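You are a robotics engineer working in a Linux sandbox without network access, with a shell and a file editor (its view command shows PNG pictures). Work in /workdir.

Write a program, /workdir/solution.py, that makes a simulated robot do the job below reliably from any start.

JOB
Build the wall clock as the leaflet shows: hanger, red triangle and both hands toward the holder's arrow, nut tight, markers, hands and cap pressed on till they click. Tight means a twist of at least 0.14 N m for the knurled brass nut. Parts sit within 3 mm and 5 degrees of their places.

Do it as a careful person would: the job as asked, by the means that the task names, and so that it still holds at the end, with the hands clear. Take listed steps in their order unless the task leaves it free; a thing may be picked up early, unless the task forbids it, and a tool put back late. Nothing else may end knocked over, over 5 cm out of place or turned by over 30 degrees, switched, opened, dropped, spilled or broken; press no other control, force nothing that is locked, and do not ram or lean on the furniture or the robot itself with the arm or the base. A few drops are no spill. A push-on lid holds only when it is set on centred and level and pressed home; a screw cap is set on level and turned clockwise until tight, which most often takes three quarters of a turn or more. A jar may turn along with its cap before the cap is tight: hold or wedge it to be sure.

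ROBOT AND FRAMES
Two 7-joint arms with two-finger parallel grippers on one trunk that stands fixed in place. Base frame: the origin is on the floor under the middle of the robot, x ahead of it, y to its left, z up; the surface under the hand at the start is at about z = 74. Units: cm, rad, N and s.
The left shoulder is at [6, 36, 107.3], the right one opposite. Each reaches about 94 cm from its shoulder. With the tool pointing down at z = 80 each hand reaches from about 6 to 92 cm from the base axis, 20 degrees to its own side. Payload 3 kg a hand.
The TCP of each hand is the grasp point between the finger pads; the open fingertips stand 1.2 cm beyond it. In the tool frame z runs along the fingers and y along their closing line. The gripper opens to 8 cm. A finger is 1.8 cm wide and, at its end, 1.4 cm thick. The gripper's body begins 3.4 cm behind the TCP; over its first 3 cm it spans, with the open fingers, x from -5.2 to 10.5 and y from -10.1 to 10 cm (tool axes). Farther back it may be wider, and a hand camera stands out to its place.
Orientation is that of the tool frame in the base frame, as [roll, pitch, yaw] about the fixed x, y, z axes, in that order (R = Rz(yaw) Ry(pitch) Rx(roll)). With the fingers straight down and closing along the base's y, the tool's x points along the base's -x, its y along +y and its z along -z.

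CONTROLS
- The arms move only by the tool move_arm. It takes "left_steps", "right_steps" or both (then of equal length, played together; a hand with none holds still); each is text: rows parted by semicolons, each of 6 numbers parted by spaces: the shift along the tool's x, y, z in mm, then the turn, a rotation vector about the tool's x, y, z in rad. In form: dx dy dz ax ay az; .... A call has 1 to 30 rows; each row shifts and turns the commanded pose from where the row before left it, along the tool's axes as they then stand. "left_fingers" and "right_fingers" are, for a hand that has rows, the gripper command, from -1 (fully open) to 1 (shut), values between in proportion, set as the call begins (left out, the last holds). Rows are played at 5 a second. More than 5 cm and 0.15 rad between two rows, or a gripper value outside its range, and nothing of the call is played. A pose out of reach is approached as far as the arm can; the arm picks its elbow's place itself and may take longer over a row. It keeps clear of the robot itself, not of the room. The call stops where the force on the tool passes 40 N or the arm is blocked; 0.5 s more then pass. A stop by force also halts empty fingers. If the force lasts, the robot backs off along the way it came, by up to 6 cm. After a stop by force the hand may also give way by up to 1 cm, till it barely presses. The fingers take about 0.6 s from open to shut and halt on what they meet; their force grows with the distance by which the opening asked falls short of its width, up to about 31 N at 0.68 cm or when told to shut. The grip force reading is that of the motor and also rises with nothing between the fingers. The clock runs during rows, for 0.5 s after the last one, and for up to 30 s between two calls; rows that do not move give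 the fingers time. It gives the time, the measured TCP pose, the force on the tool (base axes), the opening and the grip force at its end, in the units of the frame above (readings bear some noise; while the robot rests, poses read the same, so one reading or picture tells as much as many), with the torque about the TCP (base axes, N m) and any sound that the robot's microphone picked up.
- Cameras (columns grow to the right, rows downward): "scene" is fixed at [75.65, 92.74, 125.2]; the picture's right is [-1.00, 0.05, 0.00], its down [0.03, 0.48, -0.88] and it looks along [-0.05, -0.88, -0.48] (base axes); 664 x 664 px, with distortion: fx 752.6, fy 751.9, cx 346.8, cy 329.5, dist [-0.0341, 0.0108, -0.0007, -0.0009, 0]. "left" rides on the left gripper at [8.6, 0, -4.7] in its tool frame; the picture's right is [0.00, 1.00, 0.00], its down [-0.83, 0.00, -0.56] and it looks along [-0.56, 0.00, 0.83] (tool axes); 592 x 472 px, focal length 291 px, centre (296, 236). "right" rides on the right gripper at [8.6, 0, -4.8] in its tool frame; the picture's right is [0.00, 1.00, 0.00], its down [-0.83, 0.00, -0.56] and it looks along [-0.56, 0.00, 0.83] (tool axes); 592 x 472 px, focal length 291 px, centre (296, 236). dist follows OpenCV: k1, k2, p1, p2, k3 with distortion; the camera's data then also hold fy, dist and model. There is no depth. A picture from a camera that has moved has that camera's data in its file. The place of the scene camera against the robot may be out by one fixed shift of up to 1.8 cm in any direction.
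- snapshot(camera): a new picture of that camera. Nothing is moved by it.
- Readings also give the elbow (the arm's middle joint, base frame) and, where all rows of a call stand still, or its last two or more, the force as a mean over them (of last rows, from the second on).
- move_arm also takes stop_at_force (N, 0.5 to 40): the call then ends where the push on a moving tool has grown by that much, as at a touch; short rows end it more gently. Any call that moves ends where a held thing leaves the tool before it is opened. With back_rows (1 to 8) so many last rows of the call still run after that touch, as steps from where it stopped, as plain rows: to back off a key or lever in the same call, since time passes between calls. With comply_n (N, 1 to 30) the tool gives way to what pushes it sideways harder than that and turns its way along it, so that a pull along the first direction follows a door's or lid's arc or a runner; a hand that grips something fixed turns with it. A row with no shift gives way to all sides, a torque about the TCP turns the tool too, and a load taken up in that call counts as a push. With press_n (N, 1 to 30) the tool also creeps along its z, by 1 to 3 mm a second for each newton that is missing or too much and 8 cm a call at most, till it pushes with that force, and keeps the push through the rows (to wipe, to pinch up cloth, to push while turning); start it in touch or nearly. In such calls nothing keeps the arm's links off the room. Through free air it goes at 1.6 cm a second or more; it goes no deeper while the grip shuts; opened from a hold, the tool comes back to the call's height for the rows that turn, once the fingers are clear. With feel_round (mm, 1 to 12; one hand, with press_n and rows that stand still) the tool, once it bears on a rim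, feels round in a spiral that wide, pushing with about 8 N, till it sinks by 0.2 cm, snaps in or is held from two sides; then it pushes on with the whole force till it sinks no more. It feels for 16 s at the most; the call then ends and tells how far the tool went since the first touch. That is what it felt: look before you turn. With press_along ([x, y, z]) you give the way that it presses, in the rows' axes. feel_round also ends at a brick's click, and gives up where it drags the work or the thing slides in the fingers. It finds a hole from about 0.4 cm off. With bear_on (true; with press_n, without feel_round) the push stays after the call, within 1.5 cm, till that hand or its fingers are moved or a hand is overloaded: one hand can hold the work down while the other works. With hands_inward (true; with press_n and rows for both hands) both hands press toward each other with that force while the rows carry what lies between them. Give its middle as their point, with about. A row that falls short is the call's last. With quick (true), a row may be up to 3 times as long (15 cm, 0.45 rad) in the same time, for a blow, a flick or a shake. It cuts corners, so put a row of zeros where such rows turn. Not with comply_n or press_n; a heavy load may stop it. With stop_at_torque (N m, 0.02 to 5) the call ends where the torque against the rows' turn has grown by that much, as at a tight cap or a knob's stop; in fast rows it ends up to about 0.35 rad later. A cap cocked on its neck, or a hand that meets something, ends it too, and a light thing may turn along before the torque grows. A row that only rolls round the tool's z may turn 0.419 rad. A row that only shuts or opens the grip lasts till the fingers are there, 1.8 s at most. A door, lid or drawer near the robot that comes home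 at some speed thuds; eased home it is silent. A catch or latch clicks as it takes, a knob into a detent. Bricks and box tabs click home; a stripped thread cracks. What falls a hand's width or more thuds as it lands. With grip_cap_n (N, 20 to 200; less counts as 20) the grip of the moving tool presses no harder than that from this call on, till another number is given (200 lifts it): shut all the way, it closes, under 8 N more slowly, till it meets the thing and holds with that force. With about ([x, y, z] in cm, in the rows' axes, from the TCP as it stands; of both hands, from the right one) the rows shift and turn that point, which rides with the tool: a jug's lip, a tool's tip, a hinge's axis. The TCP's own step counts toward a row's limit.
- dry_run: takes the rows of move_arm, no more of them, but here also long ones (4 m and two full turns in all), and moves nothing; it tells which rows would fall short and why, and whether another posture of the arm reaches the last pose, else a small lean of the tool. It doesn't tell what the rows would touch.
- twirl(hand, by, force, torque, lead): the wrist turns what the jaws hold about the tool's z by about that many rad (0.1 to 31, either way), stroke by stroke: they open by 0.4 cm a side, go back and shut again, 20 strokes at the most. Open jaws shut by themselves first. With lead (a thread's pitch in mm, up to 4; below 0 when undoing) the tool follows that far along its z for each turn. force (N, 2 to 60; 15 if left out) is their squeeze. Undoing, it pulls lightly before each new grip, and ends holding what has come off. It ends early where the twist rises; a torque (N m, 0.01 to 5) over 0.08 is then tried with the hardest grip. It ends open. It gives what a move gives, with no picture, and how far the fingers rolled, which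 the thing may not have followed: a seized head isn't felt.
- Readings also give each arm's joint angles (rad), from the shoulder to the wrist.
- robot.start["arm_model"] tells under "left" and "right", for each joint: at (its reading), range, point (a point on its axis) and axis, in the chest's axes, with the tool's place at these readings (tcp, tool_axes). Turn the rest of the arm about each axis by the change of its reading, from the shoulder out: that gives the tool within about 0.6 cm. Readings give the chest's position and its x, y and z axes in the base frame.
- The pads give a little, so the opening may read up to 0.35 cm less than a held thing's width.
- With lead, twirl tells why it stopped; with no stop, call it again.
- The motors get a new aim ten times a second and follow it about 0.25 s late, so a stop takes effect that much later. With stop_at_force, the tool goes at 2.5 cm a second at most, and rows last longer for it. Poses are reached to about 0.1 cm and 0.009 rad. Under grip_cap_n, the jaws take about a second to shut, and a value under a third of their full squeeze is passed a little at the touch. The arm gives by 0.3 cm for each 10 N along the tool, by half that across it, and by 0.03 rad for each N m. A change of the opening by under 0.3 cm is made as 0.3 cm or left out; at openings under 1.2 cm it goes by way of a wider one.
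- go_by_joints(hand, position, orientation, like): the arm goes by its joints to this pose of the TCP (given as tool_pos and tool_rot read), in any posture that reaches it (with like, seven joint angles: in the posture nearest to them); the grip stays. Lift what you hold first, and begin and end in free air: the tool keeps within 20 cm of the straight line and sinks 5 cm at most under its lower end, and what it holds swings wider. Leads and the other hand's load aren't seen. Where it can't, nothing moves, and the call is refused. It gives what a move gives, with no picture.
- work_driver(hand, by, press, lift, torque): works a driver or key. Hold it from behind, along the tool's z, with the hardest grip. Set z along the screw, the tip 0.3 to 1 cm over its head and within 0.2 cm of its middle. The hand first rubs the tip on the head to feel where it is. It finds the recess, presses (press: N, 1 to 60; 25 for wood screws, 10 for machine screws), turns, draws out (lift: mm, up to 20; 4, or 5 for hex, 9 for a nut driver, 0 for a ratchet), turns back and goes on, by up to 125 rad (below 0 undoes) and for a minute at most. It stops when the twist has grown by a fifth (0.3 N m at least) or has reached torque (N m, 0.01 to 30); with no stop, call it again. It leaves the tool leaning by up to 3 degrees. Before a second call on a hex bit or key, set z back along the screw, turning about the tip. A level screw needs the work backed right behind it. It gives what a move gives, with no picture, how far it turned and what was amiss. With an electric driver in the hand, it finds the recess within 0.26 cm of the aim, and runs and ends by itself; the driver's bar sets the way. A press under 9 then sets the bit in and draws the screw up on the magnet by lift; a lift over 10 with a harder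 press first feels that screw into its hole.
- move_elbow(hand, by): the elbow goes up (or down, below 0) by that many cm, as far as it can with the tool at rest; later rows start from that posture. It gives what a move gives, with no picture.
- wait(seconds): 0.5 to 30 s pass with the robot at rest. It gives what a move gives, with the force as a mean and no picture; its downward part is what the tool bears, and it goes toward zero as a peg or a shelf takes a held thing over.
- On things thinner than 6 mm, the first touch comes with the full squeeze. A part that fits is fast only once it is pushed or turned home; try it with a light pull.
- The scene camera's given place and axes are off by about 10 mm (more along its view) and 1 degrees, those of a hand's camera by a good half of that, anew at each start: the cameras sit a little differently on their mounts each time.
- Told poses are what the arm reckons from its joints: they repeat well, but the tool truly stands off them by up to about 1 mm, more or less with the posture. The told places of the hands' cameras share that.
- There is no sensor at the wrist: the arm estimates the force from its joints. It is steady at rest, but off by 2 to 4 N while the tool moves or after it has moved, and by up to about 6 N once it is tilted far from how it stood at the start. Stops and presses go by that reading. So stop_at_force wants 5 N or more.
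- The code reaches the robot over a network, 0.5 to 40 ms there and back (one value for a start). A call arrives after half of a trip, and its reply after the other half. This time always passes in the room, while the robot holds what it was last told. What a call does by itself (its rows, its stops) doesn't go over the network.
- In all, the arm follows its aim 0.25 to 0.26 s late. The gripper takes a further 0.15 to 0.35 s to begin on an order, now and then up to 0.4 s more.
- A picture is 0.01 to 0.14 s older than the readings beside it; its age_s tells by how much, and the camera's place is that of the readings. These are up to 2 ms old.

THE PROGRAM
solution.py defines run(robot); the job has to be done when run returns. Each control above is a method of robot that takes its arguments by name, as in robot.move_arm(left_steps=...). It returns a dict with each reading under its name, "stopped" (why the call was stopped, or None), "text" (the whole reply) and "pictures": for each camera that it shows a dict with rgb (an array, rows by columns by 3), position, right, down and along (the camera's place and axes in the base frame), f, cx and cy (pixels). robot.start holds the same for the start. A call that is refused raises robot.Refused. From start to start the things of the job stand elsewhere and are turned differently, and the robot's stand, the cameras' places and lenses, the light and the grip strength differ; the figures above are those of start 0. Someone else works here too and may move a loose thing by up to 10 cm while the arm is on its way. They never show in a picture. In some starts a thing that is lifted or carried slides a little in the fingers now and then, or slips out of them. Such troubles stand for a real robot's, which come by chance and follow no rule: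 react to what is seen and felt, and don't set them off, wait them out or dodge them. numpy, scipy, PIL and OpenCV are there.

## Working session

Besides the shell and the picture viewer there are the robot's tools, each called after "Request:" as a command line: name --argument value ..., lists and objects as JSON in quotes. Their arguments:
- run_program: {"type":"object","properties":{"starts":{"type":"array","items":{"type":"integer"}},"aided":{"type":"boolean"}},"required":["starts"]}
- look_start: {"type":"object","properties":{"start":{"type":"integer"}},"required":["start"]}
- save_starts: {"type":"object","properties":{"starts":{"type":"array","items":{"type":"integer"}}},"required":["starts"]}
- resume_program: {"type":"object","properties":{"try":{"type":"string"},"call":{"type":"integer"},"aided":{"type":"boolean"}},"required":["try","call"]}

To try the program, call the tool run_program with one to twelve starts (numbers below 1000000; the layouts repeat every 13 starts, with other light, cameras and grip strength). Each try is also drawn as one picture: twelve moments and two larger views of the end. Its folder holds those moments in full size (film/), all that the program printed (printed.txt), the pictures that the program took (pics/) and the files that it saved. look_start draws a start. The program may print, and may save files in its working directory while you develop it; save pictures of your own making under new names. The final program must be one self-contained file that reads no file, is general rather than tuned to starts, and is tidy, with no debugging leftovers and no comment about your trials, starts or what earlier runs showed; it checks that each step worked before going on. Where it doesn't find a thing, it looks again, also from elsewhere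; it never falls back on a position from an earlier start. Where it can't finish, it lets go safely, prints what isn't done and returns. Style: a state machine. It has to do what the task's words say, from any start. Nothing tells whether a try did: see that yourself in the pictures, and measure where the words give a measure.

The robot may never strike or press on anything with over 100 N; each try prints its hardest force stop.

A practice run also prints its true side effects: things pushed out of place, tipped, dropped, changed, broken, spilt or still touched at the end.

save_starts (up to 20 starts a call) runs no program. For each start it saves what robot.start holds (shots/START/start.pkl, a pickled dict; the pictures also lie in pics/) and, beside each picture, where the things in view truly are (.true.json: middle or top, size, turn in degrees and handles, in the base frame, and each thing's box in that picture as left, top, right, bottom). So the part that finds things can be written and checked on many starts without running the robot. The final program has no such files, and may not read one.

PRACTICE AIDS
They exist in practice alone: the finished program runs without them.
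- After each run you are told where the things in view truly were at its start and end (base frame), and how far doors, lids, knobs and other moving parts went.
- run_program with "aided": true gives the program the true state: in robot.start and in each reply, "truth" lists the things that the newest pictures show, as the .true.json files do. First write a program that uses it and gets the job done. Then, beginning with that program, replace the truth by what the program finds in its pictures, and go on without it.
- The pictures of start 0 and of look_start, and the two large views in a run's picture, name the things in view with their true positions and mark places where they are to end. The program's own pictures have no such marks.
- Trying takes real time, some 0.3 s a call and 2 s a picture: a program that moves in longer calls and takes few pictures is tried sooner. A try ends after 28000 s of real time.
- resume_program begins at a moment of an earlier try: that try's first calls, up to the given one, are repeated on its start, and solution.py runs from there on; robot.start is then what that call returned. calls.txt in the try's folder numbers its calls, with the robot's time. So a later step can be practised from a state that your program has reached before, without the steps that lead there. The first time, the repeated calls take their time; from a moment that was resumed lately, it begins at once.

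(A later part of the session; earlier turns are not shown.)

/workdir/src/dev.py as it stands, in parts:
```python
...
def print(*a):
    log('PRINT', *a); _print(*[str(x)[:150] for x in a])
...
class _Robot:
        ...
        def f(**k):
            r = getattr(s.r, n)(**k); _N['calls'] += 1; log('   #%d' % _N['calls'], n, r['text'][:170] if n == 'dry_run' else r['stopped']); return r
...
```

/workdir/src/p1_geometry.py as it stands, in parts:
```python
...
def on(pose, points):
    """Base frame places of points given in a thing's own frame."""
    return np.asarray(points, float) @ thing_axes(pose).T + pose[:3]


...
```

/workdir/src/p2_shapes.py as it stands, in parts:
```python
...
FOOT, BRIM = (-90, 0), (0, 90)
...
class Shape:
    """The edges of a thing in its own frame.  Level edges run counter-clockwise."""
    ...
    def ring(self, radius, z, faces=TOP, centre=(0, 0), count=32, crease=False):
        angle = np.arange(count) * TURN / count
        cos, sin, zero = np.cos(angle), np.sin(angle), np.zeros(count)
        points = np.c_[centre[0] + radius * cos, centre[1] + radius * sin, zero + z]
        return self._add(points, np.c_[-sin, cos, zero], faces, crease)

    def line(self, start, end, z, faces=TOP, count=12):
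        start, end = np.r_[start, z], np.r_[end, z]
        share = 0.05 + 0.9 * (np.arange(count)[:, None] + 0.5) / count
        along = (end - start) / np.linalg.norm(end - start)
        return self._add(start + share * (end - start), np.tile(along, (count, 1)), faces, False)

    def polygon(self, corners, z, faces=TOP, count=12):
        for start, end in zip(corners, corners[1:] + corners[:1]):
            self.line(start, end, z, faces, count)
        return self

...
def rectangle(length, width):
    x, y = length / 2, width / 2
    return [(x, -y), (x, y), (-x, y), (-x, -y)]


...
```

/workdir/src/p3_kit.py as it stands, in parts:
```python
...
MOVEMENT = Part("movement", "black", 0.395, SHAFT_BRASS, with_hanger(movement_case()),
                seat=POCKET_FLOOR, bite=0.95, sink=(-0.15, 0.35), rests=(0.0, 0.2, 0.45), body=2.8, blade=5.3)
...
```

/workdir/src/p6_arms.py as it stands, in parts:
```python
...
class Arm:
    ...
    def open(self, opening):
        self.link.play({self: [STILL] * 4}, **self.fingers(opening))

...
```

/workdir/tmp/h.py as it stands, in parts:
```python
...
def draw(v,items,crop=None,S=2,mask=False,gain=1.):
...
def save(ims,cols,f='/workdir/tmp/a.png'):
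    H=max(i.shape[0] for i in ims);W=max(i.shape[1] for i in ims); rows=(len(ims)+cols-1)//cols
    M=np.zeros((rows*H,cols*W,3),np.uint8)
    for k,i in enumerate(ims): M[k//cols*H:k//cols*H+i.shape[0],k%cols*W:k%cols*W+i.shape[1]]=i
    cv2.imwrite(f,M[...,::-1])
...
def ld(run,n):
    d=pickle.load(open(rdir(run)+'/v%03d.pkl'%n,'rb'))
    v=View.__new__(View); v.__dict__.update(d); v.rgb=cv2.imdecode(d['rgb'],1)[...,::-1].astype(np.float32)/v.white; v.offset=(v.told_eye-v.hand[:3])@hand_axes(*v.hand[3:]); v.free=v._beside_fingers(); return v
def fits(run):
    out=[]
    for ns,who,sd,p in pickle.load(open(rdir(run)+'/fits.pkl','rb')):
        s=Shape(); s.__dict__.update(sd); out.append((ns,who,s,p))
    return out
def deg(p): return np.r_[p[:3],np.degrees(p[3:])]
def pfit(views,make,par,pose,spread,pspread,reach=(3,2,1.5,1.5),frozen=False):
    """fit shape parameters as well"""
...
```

```bash
cd /workdir && sed -n 301,600p src/p8*.py
```

```text
                step.hole, step.azimuth = hole, hand[3]
                hold.arm.go(*low_route(room, hold, self.aim(step.part.entry + 2)), step=2.5, rest=2)
                for height in (0.5, 0.25):
                    self.take_aim(step.part.entry + height)
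                return State.FIT_PART
        return State.LAY_DOWN

    def fit_part(self):
        """Lowers the part.  Where it catches, one with a bore feels round; another is tried beside the spot."""
        step, part, hold, arm = self.step, self.step.part, self.hold, self.hold.arm
        idle, self.link.sounds = arm.load, ""
        goal, enough = part.sink
        bored = not (part.pin or part.body)
        for k, aside in enumerate(PECKS[:4] if bored else PECKS):
            if k and bored:
                arm.feel(0.25, 8)
            elif k:
                hold.sag(np.clip(self.above_seat() - part.entry, 0, 0.5))
                arm.rise(0.4)
                self.take_aim(self.above_seat() - 0.1, aside)
            if self.above_seat() >= enough:
                arm.sink(self.above_seat() - goal)
            if self.above_seat() < max(enough, goal + 0.2):
                break
        else:
            raise Trouble(f"the {part.name} does not go on")
        if part.clicks and part.blade and not self.link.clicked():
            hold.look(arm.look())
            if abs(wrap(hold.pose[5] - self.bench.seat(part)[5])) > 0.04:
                raise Trouble(f"the {part.name} has turned in the fingers")
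        if part.clicks:
            arm.press(idle, 26)
        step.clicked = self.link.clicked()
        arm.ease(idle)
        hold.release()
        self.hold = None
        arm.rise(part.entry + 2.5)
        return State.CHECK_MOVEMENT if part is MOVEMENT else State.CHECK_PART

    def check_part(self):
        step, part, bench, arm = self.step, self.step.part, self.bench, self.grasp.hold.arm
        view = arm.look()
        bench.sight(view)
        pose = find_on_seat([view], part, bench.seat(part, step.hole))
        if pose is None:
            views = self.close_views(arm, bench.seat(part, step.hole), 17)
            bench.sight(views[0])
            pose = find_on_seat(views, part, bench.seat(part, step.hole), anyhow=True)
        seat = bench.seat(part, step.hole)
        if pose is None:
            step.hints = (seat, *step.hints[:1])
            raise Trouble(f"the {part.name} is not on its seat")
        if not step.clicked and (part.clicks or pose[2] - seat[2] > part.resting + 0.45 or tilt_of(pose) > 0.2):
            step.askew = pose
            raise Trouble(f"the {part.name} is not down on its seat")
        if part.blade and abs(wrap(pose[5] - bench.holder[5])) > np.radians(5):
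            print(f"not done: the {part.name} has clicked on askew")
        if bench.dial_on:
            bench.fitted.append((part, step.hole))
        if part.pin and not step.clicked:
            self.unpressed.append((part, step.hole))
        return State.NEXT_STEP

    def check_movement(self):
        seat = self.bench.seat(MOVEMENT)
        views = self.close_views(self.grasp.hold.arm, seat, 21)
        pose, support = fit(views, IN_POCKET, seat, (0.3, 0.3, 0.3, 0.05, 0.05, 0.1), ROUGH)
        if support < 0.5 or gap(pose, seat) > 0.3 or pose[2] > seat[2] + 0.3 or tilt_of(pose) > 0.06:
            self.step.hints = (seat, *self.step.hints[:1])
            raise Trouble("the movement is not down in its pocket")
        self.bench.movement = level((*pose[:2], POCKET_FLOOR), pose[5])
        return State.NEXT_STEP

    def lay_down(self):
        """Lays the held part on the table, to take it anew."""
        hold, room = self.hold, self.bench.room()
        hand = resting_place(room, hold)
        hold.arm.go(*low_route(room, hold, moved(hand, up=1.5)), step=2.5, rest=2)
        hold.arm.sink(1.55)
        self.step.hints = (hold.pose, *self.step.hints[:1])
        hold.release()
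        self.hold = None
        hold.arm.rise(4)
        self.step.troubles += 1
        return self.again()

    def press_markers(self):
        """Presses the markers home with a fingertip, each till it clicks."""
        arm, bench = self.left.alone(), self.bench
        arm.travel(arm.viewpoint(bench.dial, 20, arm.outward(bench.dial), 0.35), opening=0, grip_cap_n=FULL_GRIP)
        if not bench.sight(arm.look()):
            raise Trouble("the dial is not on its seat")
        while self.unpressed:
            part, hole = self.unpressed[0]
            seat = bench.seat(part, hole)
            touch = hand_pose(seat[:3] + (part.height + tip_depth(0)) * UP, arm.outward(seat))
            arm.travel(moved(touch, up=1.2), above=9.3)
            idle, self.link.sounds = arm.load, ""
            if not arm.sink(1.7, 8) or arm.pose[2] > touch[2] + 0.45:
                bench.fitted.remove(self.unpressed.pop(0))
                self.step.troubles += 1
                self.steps.insert(0, Step(part.name, State.FIND_PART, part, hints=(seat,)))
                raise Trouble("it is not down in its hole")
            clicked = arm.press(idle, 28)
            arm.rise(1.5)
            if not clicked and self.step.troubles % 3 < 2:    # silent under three such pushes, it was home before
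                raise Trouble("a marker did not click")
            self.step.troubles += not clicked
            self.unpressed.pop(0)
        return State.NEXT_STEP

    # ------------------------------------------------------------------------------ the dial

    def reach_under_rim(self, arm, cradle, slack):
        hand, bench = cradle.pose(arm, slack), self.bench
        arm.travel(moved(hand, up=5), above=9.5, opening=cradle.OPENINGS[arm.side])
        if gap(sight_dial(arm, bench.dial), bench.dial) > 1.2:
            raise Trouble("the dial is no longer where it was")
        arm.approach(hand, 0.5)

    def lift_dial(self):
        left, right, bench = self.left, self.right, self.bench
        if bench.dial_on:
            return State.CHECK_DIAL
        self.survey_dial()
        left.go(left.viewpoint(moved(bench.dial, (-3, 0, 0)), 24, np.pi / 2))
        bench.dial = sight_dial(left, bench.dial)
        push, cradle = dial_grasp(self.arms, bench.dial, bench.dial_turn())
        self.reach_under_rim(right.alone(), cradle, 0.2 if push.any() else 1.5)
        if push.any():
            toward = push / np.linalg.norm(push)
            start = left.wound(hand_pose(bench.dial[:3] - 11.5 * toward, bearing(toward)))
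            left.travel(moved(start, up=4), above=9.5, opening=4)
            left.approach(start, 0.5)
            left.go(moved(start, push + 1.33 * toward), step=0.25)
            left.go(moved(start, push), step=1)
            bench.dial = moved(bench.dial, push)
        self.reach_under_rim(left, cradle, 1.5)
        dial = cradle.look(bench.dial)
        cradle.middle, bench.dial = dial[:3], level(dial, dial[5])
        self.cradle, self.first_cradle = cradle, copy(cradle)
        cradle.move(cradle.poses(up=-0.3), step=0.4)
        return State.SEAT_DIAL

    def shift_dial(self, shift, line, lean=Cradle.LEAN, **options):
        bench, cradle = self.bench, self.cradle
        bench.dial = level(bench.dial[:3] + shift, bench.dial[5] + line - cradle.line)
        cradle.sweep(cradle.middle + shift, line, lean, **options)

    def raise_dial(self):
        cradle = self.cradle
        self.shift_dial((DIAL_STAND + 3 - cradle.middle[2]) * UP, cradle.line, cradle.lean, step=0.5)

    def seat_dial(self):
        """Threads the dial onto the shaft, looking at it before each of the shaft's steps."""
        bench, cradle = self.bench, self.cradle
        self.raise_dial()
        if cradle.look(bench.dial)[2] < bench.dial[2] - 1:
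            raise Trouble("the dial did not come up")
        self.shift_dial(np.r_[(bench.movement - bench.dial)[:2], 0], np.clip(cradle.line + bench.dial_turn(), *SEATED_LINES))
        for underside in (SHAFT_TIP + 0.8, SHAFT_TIP + 0.3, SHAFT_SLEEVE + 0.3, SHAFT_BRASS + 0.3, SHAFT_BRASS - 0.8):
            bench.dial = seen = cradle.look(bench.dial)
            cradle.seesaw += 0.6 * DIAL_RADIUS * thing_axes(seen)[:, 2] @ heading(cradle.line)
            self.shift_dial(bench.movement[:3] + underside * UP - on(seen, -DIAL_THICK * UP),
                            np.clip(cradle.line + bench.dial_turn(), *SEATED_LINES), step=0.3, stop_at_force=14)
        if cradle.look(bench.dial)[2] > bench.dial[2] + 0.4:
            raise Trouble("the dial has caught on the shaft")
        bench.dial[2], bench.dial_on, self.cradle = DIAL_SEAT, True, None
        cradle.set_down(DIAL_SEAT)
        cradle.leave()
        return State.CHECK_DIAL

    def put_back_dial(self):
        cradle, first = self.cradle, self.first_cradle
        self.raise_dial()
        self.shift_dial(np.r_[(first.middle - cradle.middle)[:2], 0], first.line, first.lean)
        self.bench.dial[2], self.cradle = DIAL_STAND, None
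        cradle.set_down(DIAL_STAND)
        cradle.leave()
        return self.again()

    def check_dial(self):
        arm, bench = self.left.alone(), self.bench
        arm.travel(arm.viewpoint(bench.dial, 20, arm.pose[3], 0.2))
        dial, support = fit([arm.look()], dial_shape(), bench.dial, (0.5, 0.5, 0.5, 0.05, 0.05, 0.2), (12,) + ROUGH)
        if support < 0.45 or dial[2] > DIAL_SEAT + 0.3 or gap(dial, bench.movement) > 0.4:
            raise Trouble("the dial is not down on the shaft")
        bench.dial = level((*dial[:2], DIAL_SEAT), dial[5])
        return State.NEXT_STEP if abs(bench.dial_turn()) < 0.025 else State.TURN_DIAL

    def turn_dial(self):
        """Turns the dial on the shaft, stroke by stroke, till its triangle points at the arrow."""
        bench, cradle = self.bench, Cradle(self.arms, self.bench.dial, SEATED_LINES.mean())
        for arm in self.arms:
            self.reach_under_rim(arm, cradle, 1.5)
        for _ in range(22):
            bench.dial[5] = cradle.look(bench.dial)[5]
            turn = np.clip(bench.dial_turn(), -np.ptp(SEATED_LINES), np.ptp(SEATED_LINES))
            if abs(turn) < 0.014:
                cradle.leave()
                return State.CHECK_DIAL
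            cradle.line = SEATED_LINES.mean() - turn / 2
            cradle.move(cradle.poses(1.2, 0.1), step=1)
            cradle.settle((0.1, 0), (0.1, 0.5))
            cradle.line += turn
            bench.dial[5] += turn
            cradle.settle((0.1, 0.5))
            cradle.set_down(DIAL_SEAT)
        raise Trouble("the dial does not turn")

    # -------------------------------------------------------------------------------- the nut

    def reach_for_nut(self):
        """Brings the left hand over the nut; returns its pose round it, wound fully back."""
        arm, bench = self.left.alone(), self.bench
        azimuth = arm.outward(bench.dial) + 4.8
        arm.travel(hand_pose(bench.dial[:3] + 6.5 * UP, azimuth), opening=3.2)
        if not bench.sight(arm.look()):
            raise Trouble("the dial is not on its seat")
        return hand_pose(bench.dial[:3] + (0.4 + tip_depth(0)) * UP, azimuth)

    def take_nut(self, hand, force):
        arm = self.left
        arm.twist(arm.pose[3] - hand[3], 0.41)
        arm.approach(hand, 0.6)
        arm.grip(force)
        if not 1.7 < arm.opening < 2.4:
            raise Trouble("the nut is not between the fingers")

    def run_down_nut(self):
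        """Spins the nut down the thread till about a turn is left."""
        arm, hand = self.left, self.reach_for_nut()
        while self.nut_turned < FREE_THREAD:
            self.take_nut(hand, SOFT_GRIP)
            arm.twist(NUT_STROKE, 0.3)
            arm.open(3.2)
            self.nut_turned += NUT_STROKE
        arm.rise(5)
        return State.NEXT_STEP

    def tighten_nut(self):
        arm, hand, tight = self.left, self.reach_for_nut(), False
        for _ in range(8):
            self.take_nut(hand, SOFT_GRIP)
            arm.twist(NUT_STROKE - 0.6, 0.2, stop_at_torque=0.2)
            tight = self.wrench(arm)
            arm.open(3.2)
            if tight:
                break
        arm.rise(5)
        if not (tight and self.bench.sight(arm.look())):
            raise Trouble("the nut does not come tight")
        if abs(wrap(self.bench.dial[5] - self.bench.holder[5] + POCKET_PLAY)) > 0.047:
            self.take_nut(hand - [0, 0, 0, 2.5, 0, 0], FULL_GRIP)
            arm.twist(-2.5, 0.2)
            self.steps.insert(0, Step("aligning the dial", State.CHECK_DIAL))
            self.steps[1].troubles += 3
            raise Trouble("it has turned along with the nut")
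        return State.NEXT_STEP

    def wrench(self, arm):
        """Turns the nut on with the full grip; it is tight once it resists and pries the jaws apart."""
        arm.grip()
        openings, twists = [arm.opening], []
        for _ in range(9):
            arm.twist(0.12, 0.12)
            openings.append(arm.opening)
            twists.append(arm.reading("wrist_torque")[2])
            if openings[-1] > min(openings) + 0.05 and max(twists) > 0.2:
                return True
        return False

    def inspect(self):
        """Looks over the finished clock."""
        bench = self.bench
        views = self.close_views(self.arms[self.step.troubles % 2], bench.dial, 22)
        if not bench.sight(views[0]) or abs(wrap(bench.dial[5] - bench.holder[5])) > np.radians(5):
            raise Trouble("the dial does not point at the arrow")
        for part, hole in bench.fitted:
            if part.pin or part in (MINUTE, CAP):
                pose = find_on_seat(views, part, bench.seat(part, hole))
                if pose is None or abs(wrap(pose[5] - bench.holder[5])) > np.radians(5):
                    raise Trouble(f"a {part.name} is not in its place")
        return State.NEXT_STEP


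def run(robot):
    Job(robot).run()
```

```bash
cd /workdir && cat src/dev.py mk.py tmp/h.py tmp/a3.py tmp/st.sh tmp/ed.py tmp/x4.py
```

```text
# ============================================================ development harness
import pickle, base64, traceback, sys
np.set_printoptions(precision=2, suppress=True, linewidth=200)
_LOG = open('log.txt', 'w')
_N = {'calls': 0, 'pics': 0, 'truth': None}
_print = print
_SEEN = {}
VERBOSE = False
def HOOK(job, name): return None
def log(*a):
    _LOG.write(' '.join(str(x) for x in a) + '\n'); _LOG.flush()
def print(*a):
    log('PRINT', *a); _print(*[str(x)[:150] for x in a])
def _deg(p): return np.r_[p[:3], np.degrees(p[3:])]
class _Robot:
    def __init__(s, r): s.r = r; s.start = r.start; s.Refused = r.Refused; s.last = r.start
    def move_arm(s, **k):
        r = s.r.move_arm(**k); _N['calls'] += 1; s.last = r
        o = {a: (np.round(b, 2) if not isinstance(b, str) else b) for a, b in k.items() if not a.endswith('steps') and a != 'press_along'}
        for h in ('left', 'right'):
            if h + '_steps' in k:
                log('   #%d' % _N['calls'], h[0], k[h + '_steps'].count(';') + 1, np.array(r[h + '_tool_pos']) - 74 * UP, 'F', np.array(r[h + '_wrist_force']), 'tz', r[h + '_wrist_torque'][2], 'op', r[h + '_opening'], r[h + '_grasp_force'],
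                    *['%s=%s' % (a.replace('_fingers', ''), b) for a, b in o.items()], *(['STOP ' + r['stopped'][:130]] if r['stopped'] else []), *(['HEARD ' + str(r['heard'])] if r.get('heard') else []),
                    *[str(v) for a, v in r.items() if 'first touch' in a], *([np.array(r[h + '_joint angles']), np.degrees(Rotation.from_euler('xyz', r[h + '_tool_rot']).as_euler('zyx'))] if VERBOSE else []), *['SHORT ' + l[:110] for l in r['text'].split('\n') if 'short' in l][:1])
        return r
    def snapshot(s, **k):
        r = s.r.snapshot(**k); _N['calls'] += 1; _N['truth'] = r.get('truth'); return r
    def __getattr__(s, n):
        def f(**k):
            r = getattr(s.r, n)(**k); _N['calls'] += 1; log('   #%d' % _N['calls'], n, r['text'][:170] if n == 'dry_run' else r['stopped']); return r
        return f
_follow = Link.follow
def follow(self, paths, *a, **k):
    r = _follow(self, paths, *a, **k)
    if len(paths) == 1 and k.get('step', 9) < 0.9:
        for arm, ps in paths.items(): log('      err', _deg(arm.pose - ps[-1]))
    return r
Link.follow = follow
_look = Arm.look
def look(self):
    v = _look(self); _N['pics'] += 1; v.n = _N['pics']
    d = dict(v.__dict__); d['rgb'] = np.round(v.rgb * v.white).astype(np.uint8); d['truth'] = _N['truth']; d.pop('free')
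    ok, d['rgb'] = cv2.imencode('.png', d['rgb'][..., ::-1])
    pickle.dump(d, open('v%03d.pkl' % v.n, 'wb'))
    log('   LOOK v%03d' % v.n, self.side, _deg(v.hand))
    for t in _N['truth'] or []:
        L = _SEEN.setdefault(t['name'], [])
        if not any(np.linalg.norm(np.subtract(c, t['centre'])) < 0.6 for c in L):
            if v.n > 23 or L and 'marker' not in t['name']: log('   MOVED', t['name'], t['centre'], t['yaw'], t['tilt'])
            L.append(t['centre'])
    return v
Arm.look = look
_fit = fit
_FITS = []
def fit(views, shape, pose, spread, *a, **k):
    p, s = _fit(views, shape, pose, spread, *a, **k)
    who = sys._getframe(1).f_code.co_name
    _FITS.append(([v.n for v in views], who, shape.__dict__, p))
    t = ''
    if _N['truth']:
        T = min(_N['truth'], key=lambda t: gap(t['centre'], p))
        if gap(T['centre'], p) < 1.5: t = 'T %s %s %s %s' % (T['name'].split()[-1], T['centre'], T['yaw'], T['tilt'])
    if who != 'measure':
        log('   FIT', who, [v.n for v in views], _deg(p), 'd', _deg(p - pose), '%.2f' % s, t)
    return p, s
def _T(p):
    if not _N['truth']: return ''
    T = min(_N['truth'], key=lambda t: gap(t['centre'], p))
    return 'T %s %s %s %s' % (T['name'].split()[-1], T['centre'], T['yaw'], T['tilt']) if gap(T['centre'], p) < 2.5 else ''
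_measure = measure
def measure(views, part, pose):
    p, s = _measure(views, part, pose); log('   MEAS', [v.n for v in views], _deg(p), 'd', _deg(p - pose), '%.2f' % s, _T(p)); return p, s
_scan = scan
def scan(views, part, poses, radius):
    p, s = _scan(views, part, poses, radius); who = sys._getframe(1).f_code.co_name
    if who != 'find_stock' and (radius < 3 or s > 0.15): log('   SCAN', who, [v.n for v in views], _deg(p), '%.2f' % s, _T(p))
    return p, s
_choose = choose_grasp
def choose_grasp(room, arms, part, pose, seats, tried):
    import time; t = time.process_time()
    g = _choose(room, arms, part, pose, seats, tried)
    log('   GRASP', g.hold.arm.side, _deg(g.hand), 'lean after %.2f' % g.hold.lean, 'w', g.hold.width, g.opening, g.way, 'cpu %.1f' % (time.process_time() - t)); return g
_cal = calibrate
def calibrate(*a):
    m, h, s = _cal(*a); log('   CAL', _deg(m), _deg(h), '%.2f' % s); return m, h, s
def _wrap(name):
    f = getattr(Job, name)
    def g(self):
        log('STATE', name, self.step.name, 'call', _N['calls'], 't', self.link.reply['t'])
        r, rep = self.link.robot, self.link.reply
        self.link.robot = None; self.link.reply = {k: v for k, v in rep.items() if k not in ('pictures', 'truth', 'arm_model')}
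        import io
        class P(pickle.Pickler):
            def persistent_id(s, o):
                if isinstance(o, (Part, Tray)): return ('part', o.name)
                if isinstance(o, State): return ('state', o.name)
                if isinstance(o, type) and o.__name__ in ('Job', 'Arm', 'Link', 'Hold', 'Step', 'Bench', 'Cradle', 'Grasp'): return ('cls', o.__name__)
        b = io.BytesIO()
        try:
            P(b).dump((name, dict(_N, truth=None), self)); open('state%04d.pkl' % _N['calls'], 'wb').write(b.getvalue())
        except Exception as e: log('nopickle', e)
        self.link.robot, self.link.reply = r, rep
        if STOP and STOP in name + ' ' + self.step.name: return State.DONE
        return HOOK(self, name) or f(self)
    setattr(Job, name, g)
for _s in State:
    if _s.value not in ('done', 'next_step'): _wrap(_s.value)
def run(robot):
    import io
    r = _Robot(robot)
    try:
        if RESUME:
            class U(pickle.Unpickler):
                def persistent_load(s, i):
                    if i[0] == 'part': return [p for p in globals().values() if isinstance(p, (Part, Tray)) and p.name == i[1]][0]
                    return State[i[1]] if i[0] == 'state' else globals()[i[1]]
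            name, n, job = U(io.BytesIO(base64.b64decode(RESUME))).load()
            _N.update(n); fresh = Job(r)
            for k, v in fresh.__dict__.items(): job.__dict__.setdefault(k, v)
            job.link.robot = r; job.run(State(name))
        else: Job(r).run()
    except Exception:
        log(traceback.format_exc()); _print(traceback.format_exc()[-600:])
    pickle.dump(_FITS, open('fits.pkl', 'wb'))
import sys,glob,base64
# mk.py [final] [stop=..] [resume=runs/x/state0123.pkl]
A=dict(a.split('=') if '=' in a else (a,1) for a in sys.argv[1:])
s=''.join(open(f).read() for f in sorted(glob.glob('/workdir/src/p*.py')))
if 'final' not in A:
    r=base64.b64encode(open(A['resume'],'rb').read()) if 'resume' in A else None
    s+='\nSTOP=%r\nRESUME=%r\n'%(A.get('stop'),r)+open('/workdir/src/dev.py').read()
    if 'extra' in A: s+=open(A['extra']).read()
compile(s,'solution','exec'); open('/workdir/solution.py','w').write(s); print(len(s.split('\n')),'lines')
import glob,pickle,sys,time,types
import numpy as np, cv2
np.set_printoptions(precision=3,suppress=True,linewidth=170)
NF=globals().get('NF',9)
SRC=''.join(open(f).read() for f in sorted(glob.glob('/workdir/src/p*.py'))[:NF])
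exec(compile(SRC,'clock','exec'))
def old(f,white=None,mount=np.zeros(6)):
    d=pickle.load(open(f,'rb')); h=d['cam']; L=d['last']
    if white is None: white=table_colour(d['pic']['rgb'])
    v=View(d['pic'],None,L[h+'_opening'],white,mount); v.truth={t['name']:t for t in d.get('truth',[])}; v.white=white; v.d=d
    return v
def draw(v,items,crop=None,S=2,mask=False,gain=1.):
    im=np.clip(v.rgb*130*gain,0,255)
    if mask: im=im*(0.6+.4*v.free[...,None])+[0,60,0]*(1-v.free[...,None])
    im=cv2.resize(im.astype(np.uint8),None,fx=S,fy=S,interpolation=cv2.INTER_CUBIC)
    for sh,p in items:
        _,px,_=visible_outline(v,sh,p)
        for q in px: cv2.circle(im,tuple(np.round(((q+.5)*S-.5)*4).astype(int)),4,(0,255,0),-1,cv2.LINE_AA,2)
    if crop is not None:
        c=(v.project(crop[0][:3])*S).astype(int); r=int(crop[1]*S); im=cv2.copyMakeBorder(im,2000,2000,2000,2000,0)[2000+c[1]-r:2000+c[1]+r,2000+c[0]-r:2000+c[0]+r]
    return im
def save(ims,cols,f='/workdir/tmp/a.png'):
    H=max(i.shape[0] for i in ims);W=max(i.shape[1] for i in ims); rows=(len(ims)+cols-1)//cols
    M=np.zeros((rows*H,cols*W,3),np.uint8)
    for k,i in enumerate(ims): M[k//cols*H:k//cols*H+i.shape[0],k%cols*W:k%cols*W+i.shape[1]]=i
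    cv2.imwrite(f,M[...,::-1])
def rdir(run):
    a=str(run).split('.'); return sorted(glob.glob('/workdir/runs/%03d_%s'%(int(a[0]),'start'+a[1] if a[1:] else '*')))[0]
def ld(run,n):
    d=pickle.load(open(rdir(run)+'/v%03d.pkl'%n,'rb'))
    v=View.__new__(View); v.__dict__.update(d); v.rgb=cv2.imdecode(d['rgb'],1)[...,::-1].astype(np.float32)/v.white; v.offset=(v.told_eye-v.hand[:3])@hand_axes(*v.hand[3:]); v.free=v._beside_fingers(); return v
def fits(run):
    out=[]
    for ns,who,sd,p in pickle.load(open(rdir(run)+'/fits.pkl','rb')):
        s=Shape(); s.__dict__.update(sd); out.append((ns,who,s,p))
    return out
def deg(p): return np.r_[p[:3],np.degrees(p[3:])]
def pfit(views,make,par,pose,spread,pspread,reach=(3,2,1.5,1.5),frozen=False):
    """fit shape parameters as well"""
    par=np.array(par,float); pose=np.array(pose,float); sp=np.r_[spread,pspread]; lo=sp>0; x0=np.r_[pose,par]; x=x0.copy()
    for r in reach:
        S=[]; sh=make(*x[6:])
        for v in views:
            axes=thing_axes(x[:6]); eye=(v.eye-x[:3])@axes
            pts,tan=sh.outline(eye); px,n=v.across(on(x[:6],pts),tan@axes.T); ok=v.sees(px)
            e,f=v.edges(px,n,r,sh.tint); S.append((v,eye,ok&f,e,n,len(pts)))
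        def res(c):
            x[lo]=x0[lo]+c*sp[lo]; sh=make(*x[6:]); o=[]
            for v,eye,ok,e,n,L in S:
                pts,_=sh.outline(eye)
                o.append(((v.project(on(x[:6],pts))-e)*n).sum(1)[ok] if len(pts)==L else np.zeros(ok.sum()))
            return np.r_[softened(np.concatenate(o),0.7),c]
        R=least_squares(res,(x-x0)[lo]/sp[lo]); m=res(R.x)
    return x[:6],x[6:],np.sqrt((m**2).mean()),len(m)
exec(open('tmp/h.py').read())
import re
# re-measure all in-hand looks of a run with the present code, from the true-ish prior
OFF={'movement':(1.22,3.35),'spacer':(0,.2),'washer':(0,.08),'nut':(0,.4),'gold':(0,.125),'white':(0,.125),'hour':(1.85,.4),'minute':(2.85,.4),'cap':(0,.55)}
P=dict(zip(OFF,(MOVEMENT,SPACER,WASHER,NUT,GOLD,WHITE,HOUR,MINUTE,CAP)))
S={}
for run in sys.argv[1:]:
    st=''
    for l in open(rdir(run)+'/log.txt'):
        if l.startswith('STATE'): st=l[6:].split(' call')[0]
        m=re.match(r'\s+MEAS \[(\d+)\] \[(.*?)\] d \[(.*?)\] (\S+)(.*)',l)
        if m and st.startswith('carry'):
            p=np.array(m[2].split(),float); d=np.array(m[3].split(),float); q=p-d; q[3:]=np.radians(q[3:])
            k=[k for k in OFF if k in st][0]
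            t=time.process_time(); r,s=measure([ld(run,int(m[1]))],P[k],q); t=time.process_time()-t
            S.setdefault(k,[]).append(round(s,2))
            e=deg(r-q)
            if np.abs(e[:3]).max()>0.12 or np.abs(e[3:]).max()>1.5 or k=='movement': print(run,k,m[1],e.round(2),'%.2f (%s) %.1fs'%(s,m[4],t),m[5])
for k in S: print(k,len(S[k]),np.percentile(S[k],[0,10,50]))
#!/bin/bash
# st.sh run  : states and prints of a run
for d in /workdir/runs/$1*; do echo "== $d $(grep STATE $d/log.txt | tail -1)"; grep -n "PRINT\|Error\|SHORT\|thud\|left the" $d/log.txt | cut -c1-${2:-170}; done
def sub(f,a,b,n=1):
    import glob
    f=glob.glob('/workdir/src/'+f+'*.py')[0]
    s=open(f).read(); assert a in s,(f,a); open(f,'w').write(s.replace(a,b) if n==0 else s.replace(a,b,n))
def between(f,a,b,new):
    import glob
    f=glob.glob('/workdir/src/'+f+'*.py')[0]
    s=open(f).read(); i=s.index(a); j=s.index(b,i+1) if b else len(s); open(f,'w').write(s[:i]+new+s[j:])

def HOOK(job, name):
    if name != 'check_part': return None
    arm = job.right
    def see():
        v = arm.look(); p = find_on_seat([v], HOUR, job.bench.seat(HOUR), anyhow=True); print('HOUR', None if p is None else _deg(p))
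    hand = moved(arm.pose, up=-4.65)
    see()
    arm.approach(hand); arm.grip()
    shaft = job.bench.seat(HOUR)
    for k in range(5):
        now = arm.pose; off = rotation(0, 0, 0.05) @ (now[:3] - shaft[:3])
        arm.go(np.r_[shaft[:3] + off, now[3] + 0.05, now[4:]], step=1, rest=2)
    arm.open(2.4); arm.rise(4.65); see()
    arm.approach(moved(arm.pose, up=-4.65)); arm.grip()
    for k in range(14):
        arm.nudge(-0.12)
    see()
    arm.open(2.4); arm.rise(3); see()
    return State.DONE
```

```bash
cd /workdir && grep -n "STATE\|MEAS\|PRINT" runs/031_start15/log.txt | sed -n 1,30p | cut -c1-200; cat > tmp/b1.py <<'EOF'
exec(open('tmp/h.py').read())
ims=[]
F=fits('31.15')
for n in (33,34,35):
    v=ld('31.15',n)
    p=[f for f in F if f[0]==[n] and f[1]=='measure'][0][3]
    print(n,deg(p),deg(v.hand))
    ims.append(draw(v,[(MOVEMENT.shape,p)],S=1.2,gain=1.3))
for r,n in (('31.19',28),):
    v=ld(r,n)
    p=[f for f in fits(r) if f[0]==[n] and f[1]=='measure'][0][3]
    ims.append(draw(v,[(MOVEMENT.shape,p)],S=1.2,gain=1.3))
save(ims,2)
EOF
sed -i 's/im=cv2.resize(im.astype(np.uint8),None,fx=S,fy=S,interpolation=cv2.INTER_CUBIC)/im=cv2.resize(im.astype(np.uint8),None,fx=S,fy=S,interpolation=cv2.INTER_CUBIC)/' tmp/h.py; python tmp/b1.py
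```

```text
1:STATE calibrate finding the holder call 0 t 0.0
52:STATE find_part movement call 46 t 69.0
65:   MEAS [24, 25] [86.48 36.79  0.    0.    0.   72.1 ] d [-0.02 -0.03  0.    0.    0.   -0.09] 0.98 T movement [86.8, 37.9, 77.4] -18.0 0
68:STATE pick_part movement call 56 t 89.0
73:PRINT movement: the movement is no longer where it was
74:STATE recover movement call 58 t 94.5
76:STATE find_part movement call 59 t 96.6
88:   MEAS [29, 30] [91.4  38.84  0.    0.    0.    8.37] d [-0.09  0.02  0.    0.    0.    0.35] 0.91 T movement [91.2, 40.0, 77.4] 8.0 0
91:STATE pick_part movement call 68 t 111.7
102:STATE carry_part movement call 75 t 123.9
108:   MEAS [33] [73.05 15.07  3.67  0.11 -0.   -0.41] d [ 0.04  0.05  0.    0.    0.   -0.26] 0.85 T movement [74.2, 15.1, 81.0] -90.0 0
114:   MEAS [34] [73.07 14.77  2.13 -0.96 -0.63  0.19] d [ 0.02 -0.34 -0.06 -1.01 -0.63  0.09] 0.98 T movement [74.2, 15.1, 79.6] -90.0 0
118:STATE fit_part movement call 82 t 136.3
130:PRINT movement: the movement does not go on
131:STATE recover movement call 89 t 173.6
133:STATE carry_part movement call 90 t 174.7
137:   MEAS [35] [73.23 14.61  3.68 10.48 -6.42 -0.07] d [ 0.16 -0.42 -0.01 10.18 -5.91  0.02] 0.83 T movement [74.2, 15.3, 81.2] -89.0 10
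143:   MEAS [36] [73.04 14.96  2.18  0.01 -6.21  0.38] d [ 0.03 -0.06  0.    0.    0.    0.1 ] 0.81 T movement [74.0, 16.4, 79.6] -89.0 0
147:STATE fit_part movement call 96 t 179.2
159:PRINT movement: the movement does not go on
160:STATE recover movement call 103 t 215.1
162:STATE lay_down movement call 104 t 216.2
169:STATE find_part movement call 109 t 224.9
198:PRINT movement: the right arm fell short
199:STATE recover movement call 124 t 256.2
202:STATE find_part movement call 126 t 261.7
234:   MEAS [48, 49] [59.63 -4.45  2.35  1.78 21.87 -1.36] d [ 0.1   0.06  0.13  1.78 -3.91 -1.36] 0.73 T marker [60.3, -4.7, 75.6] -91.0 0
238:STATE pick_part movement call 145 t 295.9
245:PRINT movement: the movement is no longer where it was
246:STATE recover movement call 149 t 302.9
33 [73.046 15.071  3.666  0.115 -0.    -0.408] [ 73.     15.01    8.31  269.816  24.179   0.091]
34 [73.055 15.076  2.186  0.057  0.     0.056] [ 73.     15.05    6.83  270.332  24.236   0.091]
35 [73.085 15.086  3.691  0.3   -0.512  0.176] [ 73.01   15.2     8.4   270.103  22.976  -0.034]
```

View /workdir/tmp/a.png

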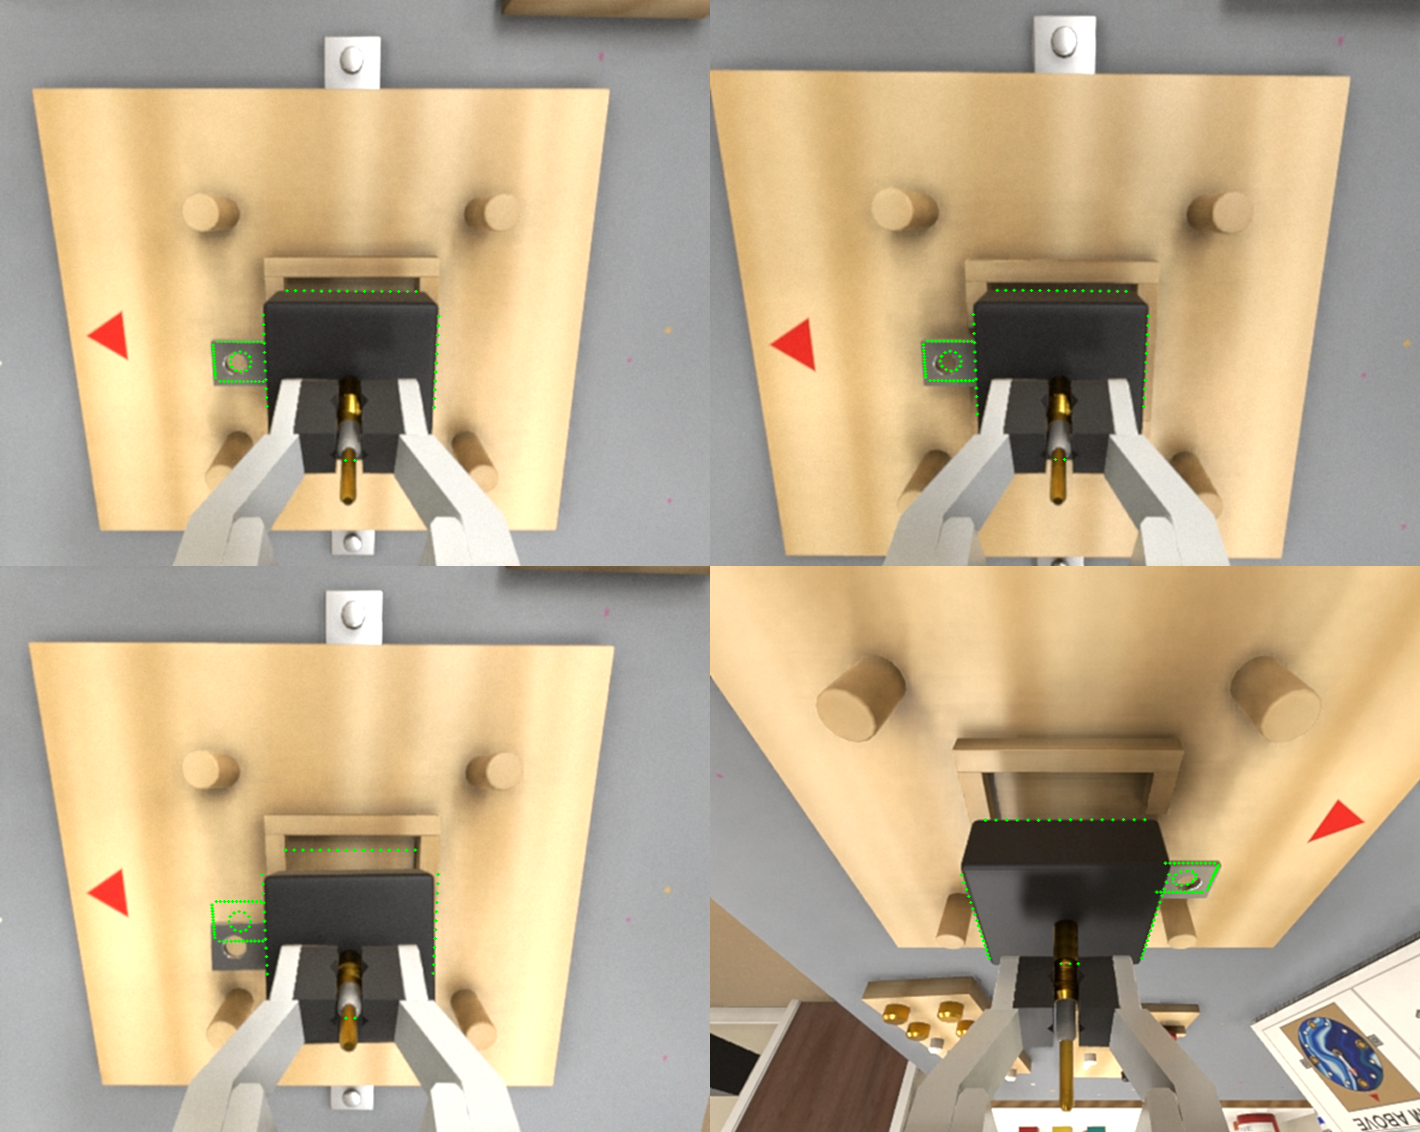

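```bash
cd /workdir && cat > tmp/b2.py <<'EOF'
exec(open('tmp/h.py').read())
def make(end,w,z,hx,hr,top,half,foot):
    face=rectangle(2*half,2*half)
    s=Shape().polygon(face,top,BRIM,16).polygon(face,foot,FOOT,16)
    c=[(3.2,-w),(end,-w),(end,w),(3.2,w)]
    for a,b in zip(c,c[1:]): s.line(a,b,z)
    return s.ring(hr,z,centre=(hx,0),count=12)
ims=[]
for r in ('30.17','31.14','31.15','31.16','31.18','31.19','31.21'):
    F=fits(r)
    M=[f for f in F if f[1]=='measure' and len(f[0])==2][0]
    P=[f for f in F if f[1]=='pick_part'][:2]
    if r=='31.15': P=[]
    vs=[ld(r,n) for n in M[0]]+[ld(r,f[0][-1]) for f in P]
    p,par,e,n=pfit(vs,make,[5.2,.8,.1,4.35,.4,1.92,2.785,.17],M[3],(.3,.3,0,0,0,.05),(.3,.3,.3,.3,.3,.3,.3,.3))
    print(r,[v.n for v in vs],deg(p),par,'%.2f'%e,n)
    if r in ('31.14','31.19'):
        for v in vs: ims.append(draw(v,[(make(*par),p)],crop=(on(p,(2,0,1)),90),S=2,gain=1.3))
save(ims,4)
EOF
python tmp/b2.py
```

```text
30.17 [24, 25, 27, 34] [83.664 41.743  0.     0.     0.    51.849] [5.234 0.908 0.236 4.331 0.397 1.869 2.804 0.114] 0.28 342
31.14 [24, 25, 27, 34] [86.149 34.963  0.     0.     0.    45.083] [5.174 0.913 0.134 4.3   0.401 1.84  2.795 0.088] 0.24 342
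31.15 [24, 25] [86.46  36.773  0.     0.     0.    72.456] [5.179 0.898 0.145 4.326 0.381 1.821 2.795 0.048] 0.22 233
31.16 [24, 25, 27, 34] [81.54  40.512  0.     0.     0.    82.786] [5.211 0.899 0.217 4.32  0.39  1.874 2.794 0.123] 0.28 337
31.18 [24, 25, 27, 34] [86.633 33.551  0.     0.     0.    74.493] [5.188 0.879 0.308 4.3   0.398 1.922 2.781 0.19 ] 0.33 335
31.19 [24, 25, 27, 34] [88.561 34.721  0.     0.     0.    76.725] [5.205 0.909 0.187 4.334 0.39  1.826 2.786 0.021] 0.29 344
31.21 [24, 25, 27, 34] [85.258 34.492  0.     0.     0.    35.047] [5.2   0.904 0.249 4.303 0.394 1.899 2.789 0.105] 0.25 343
```

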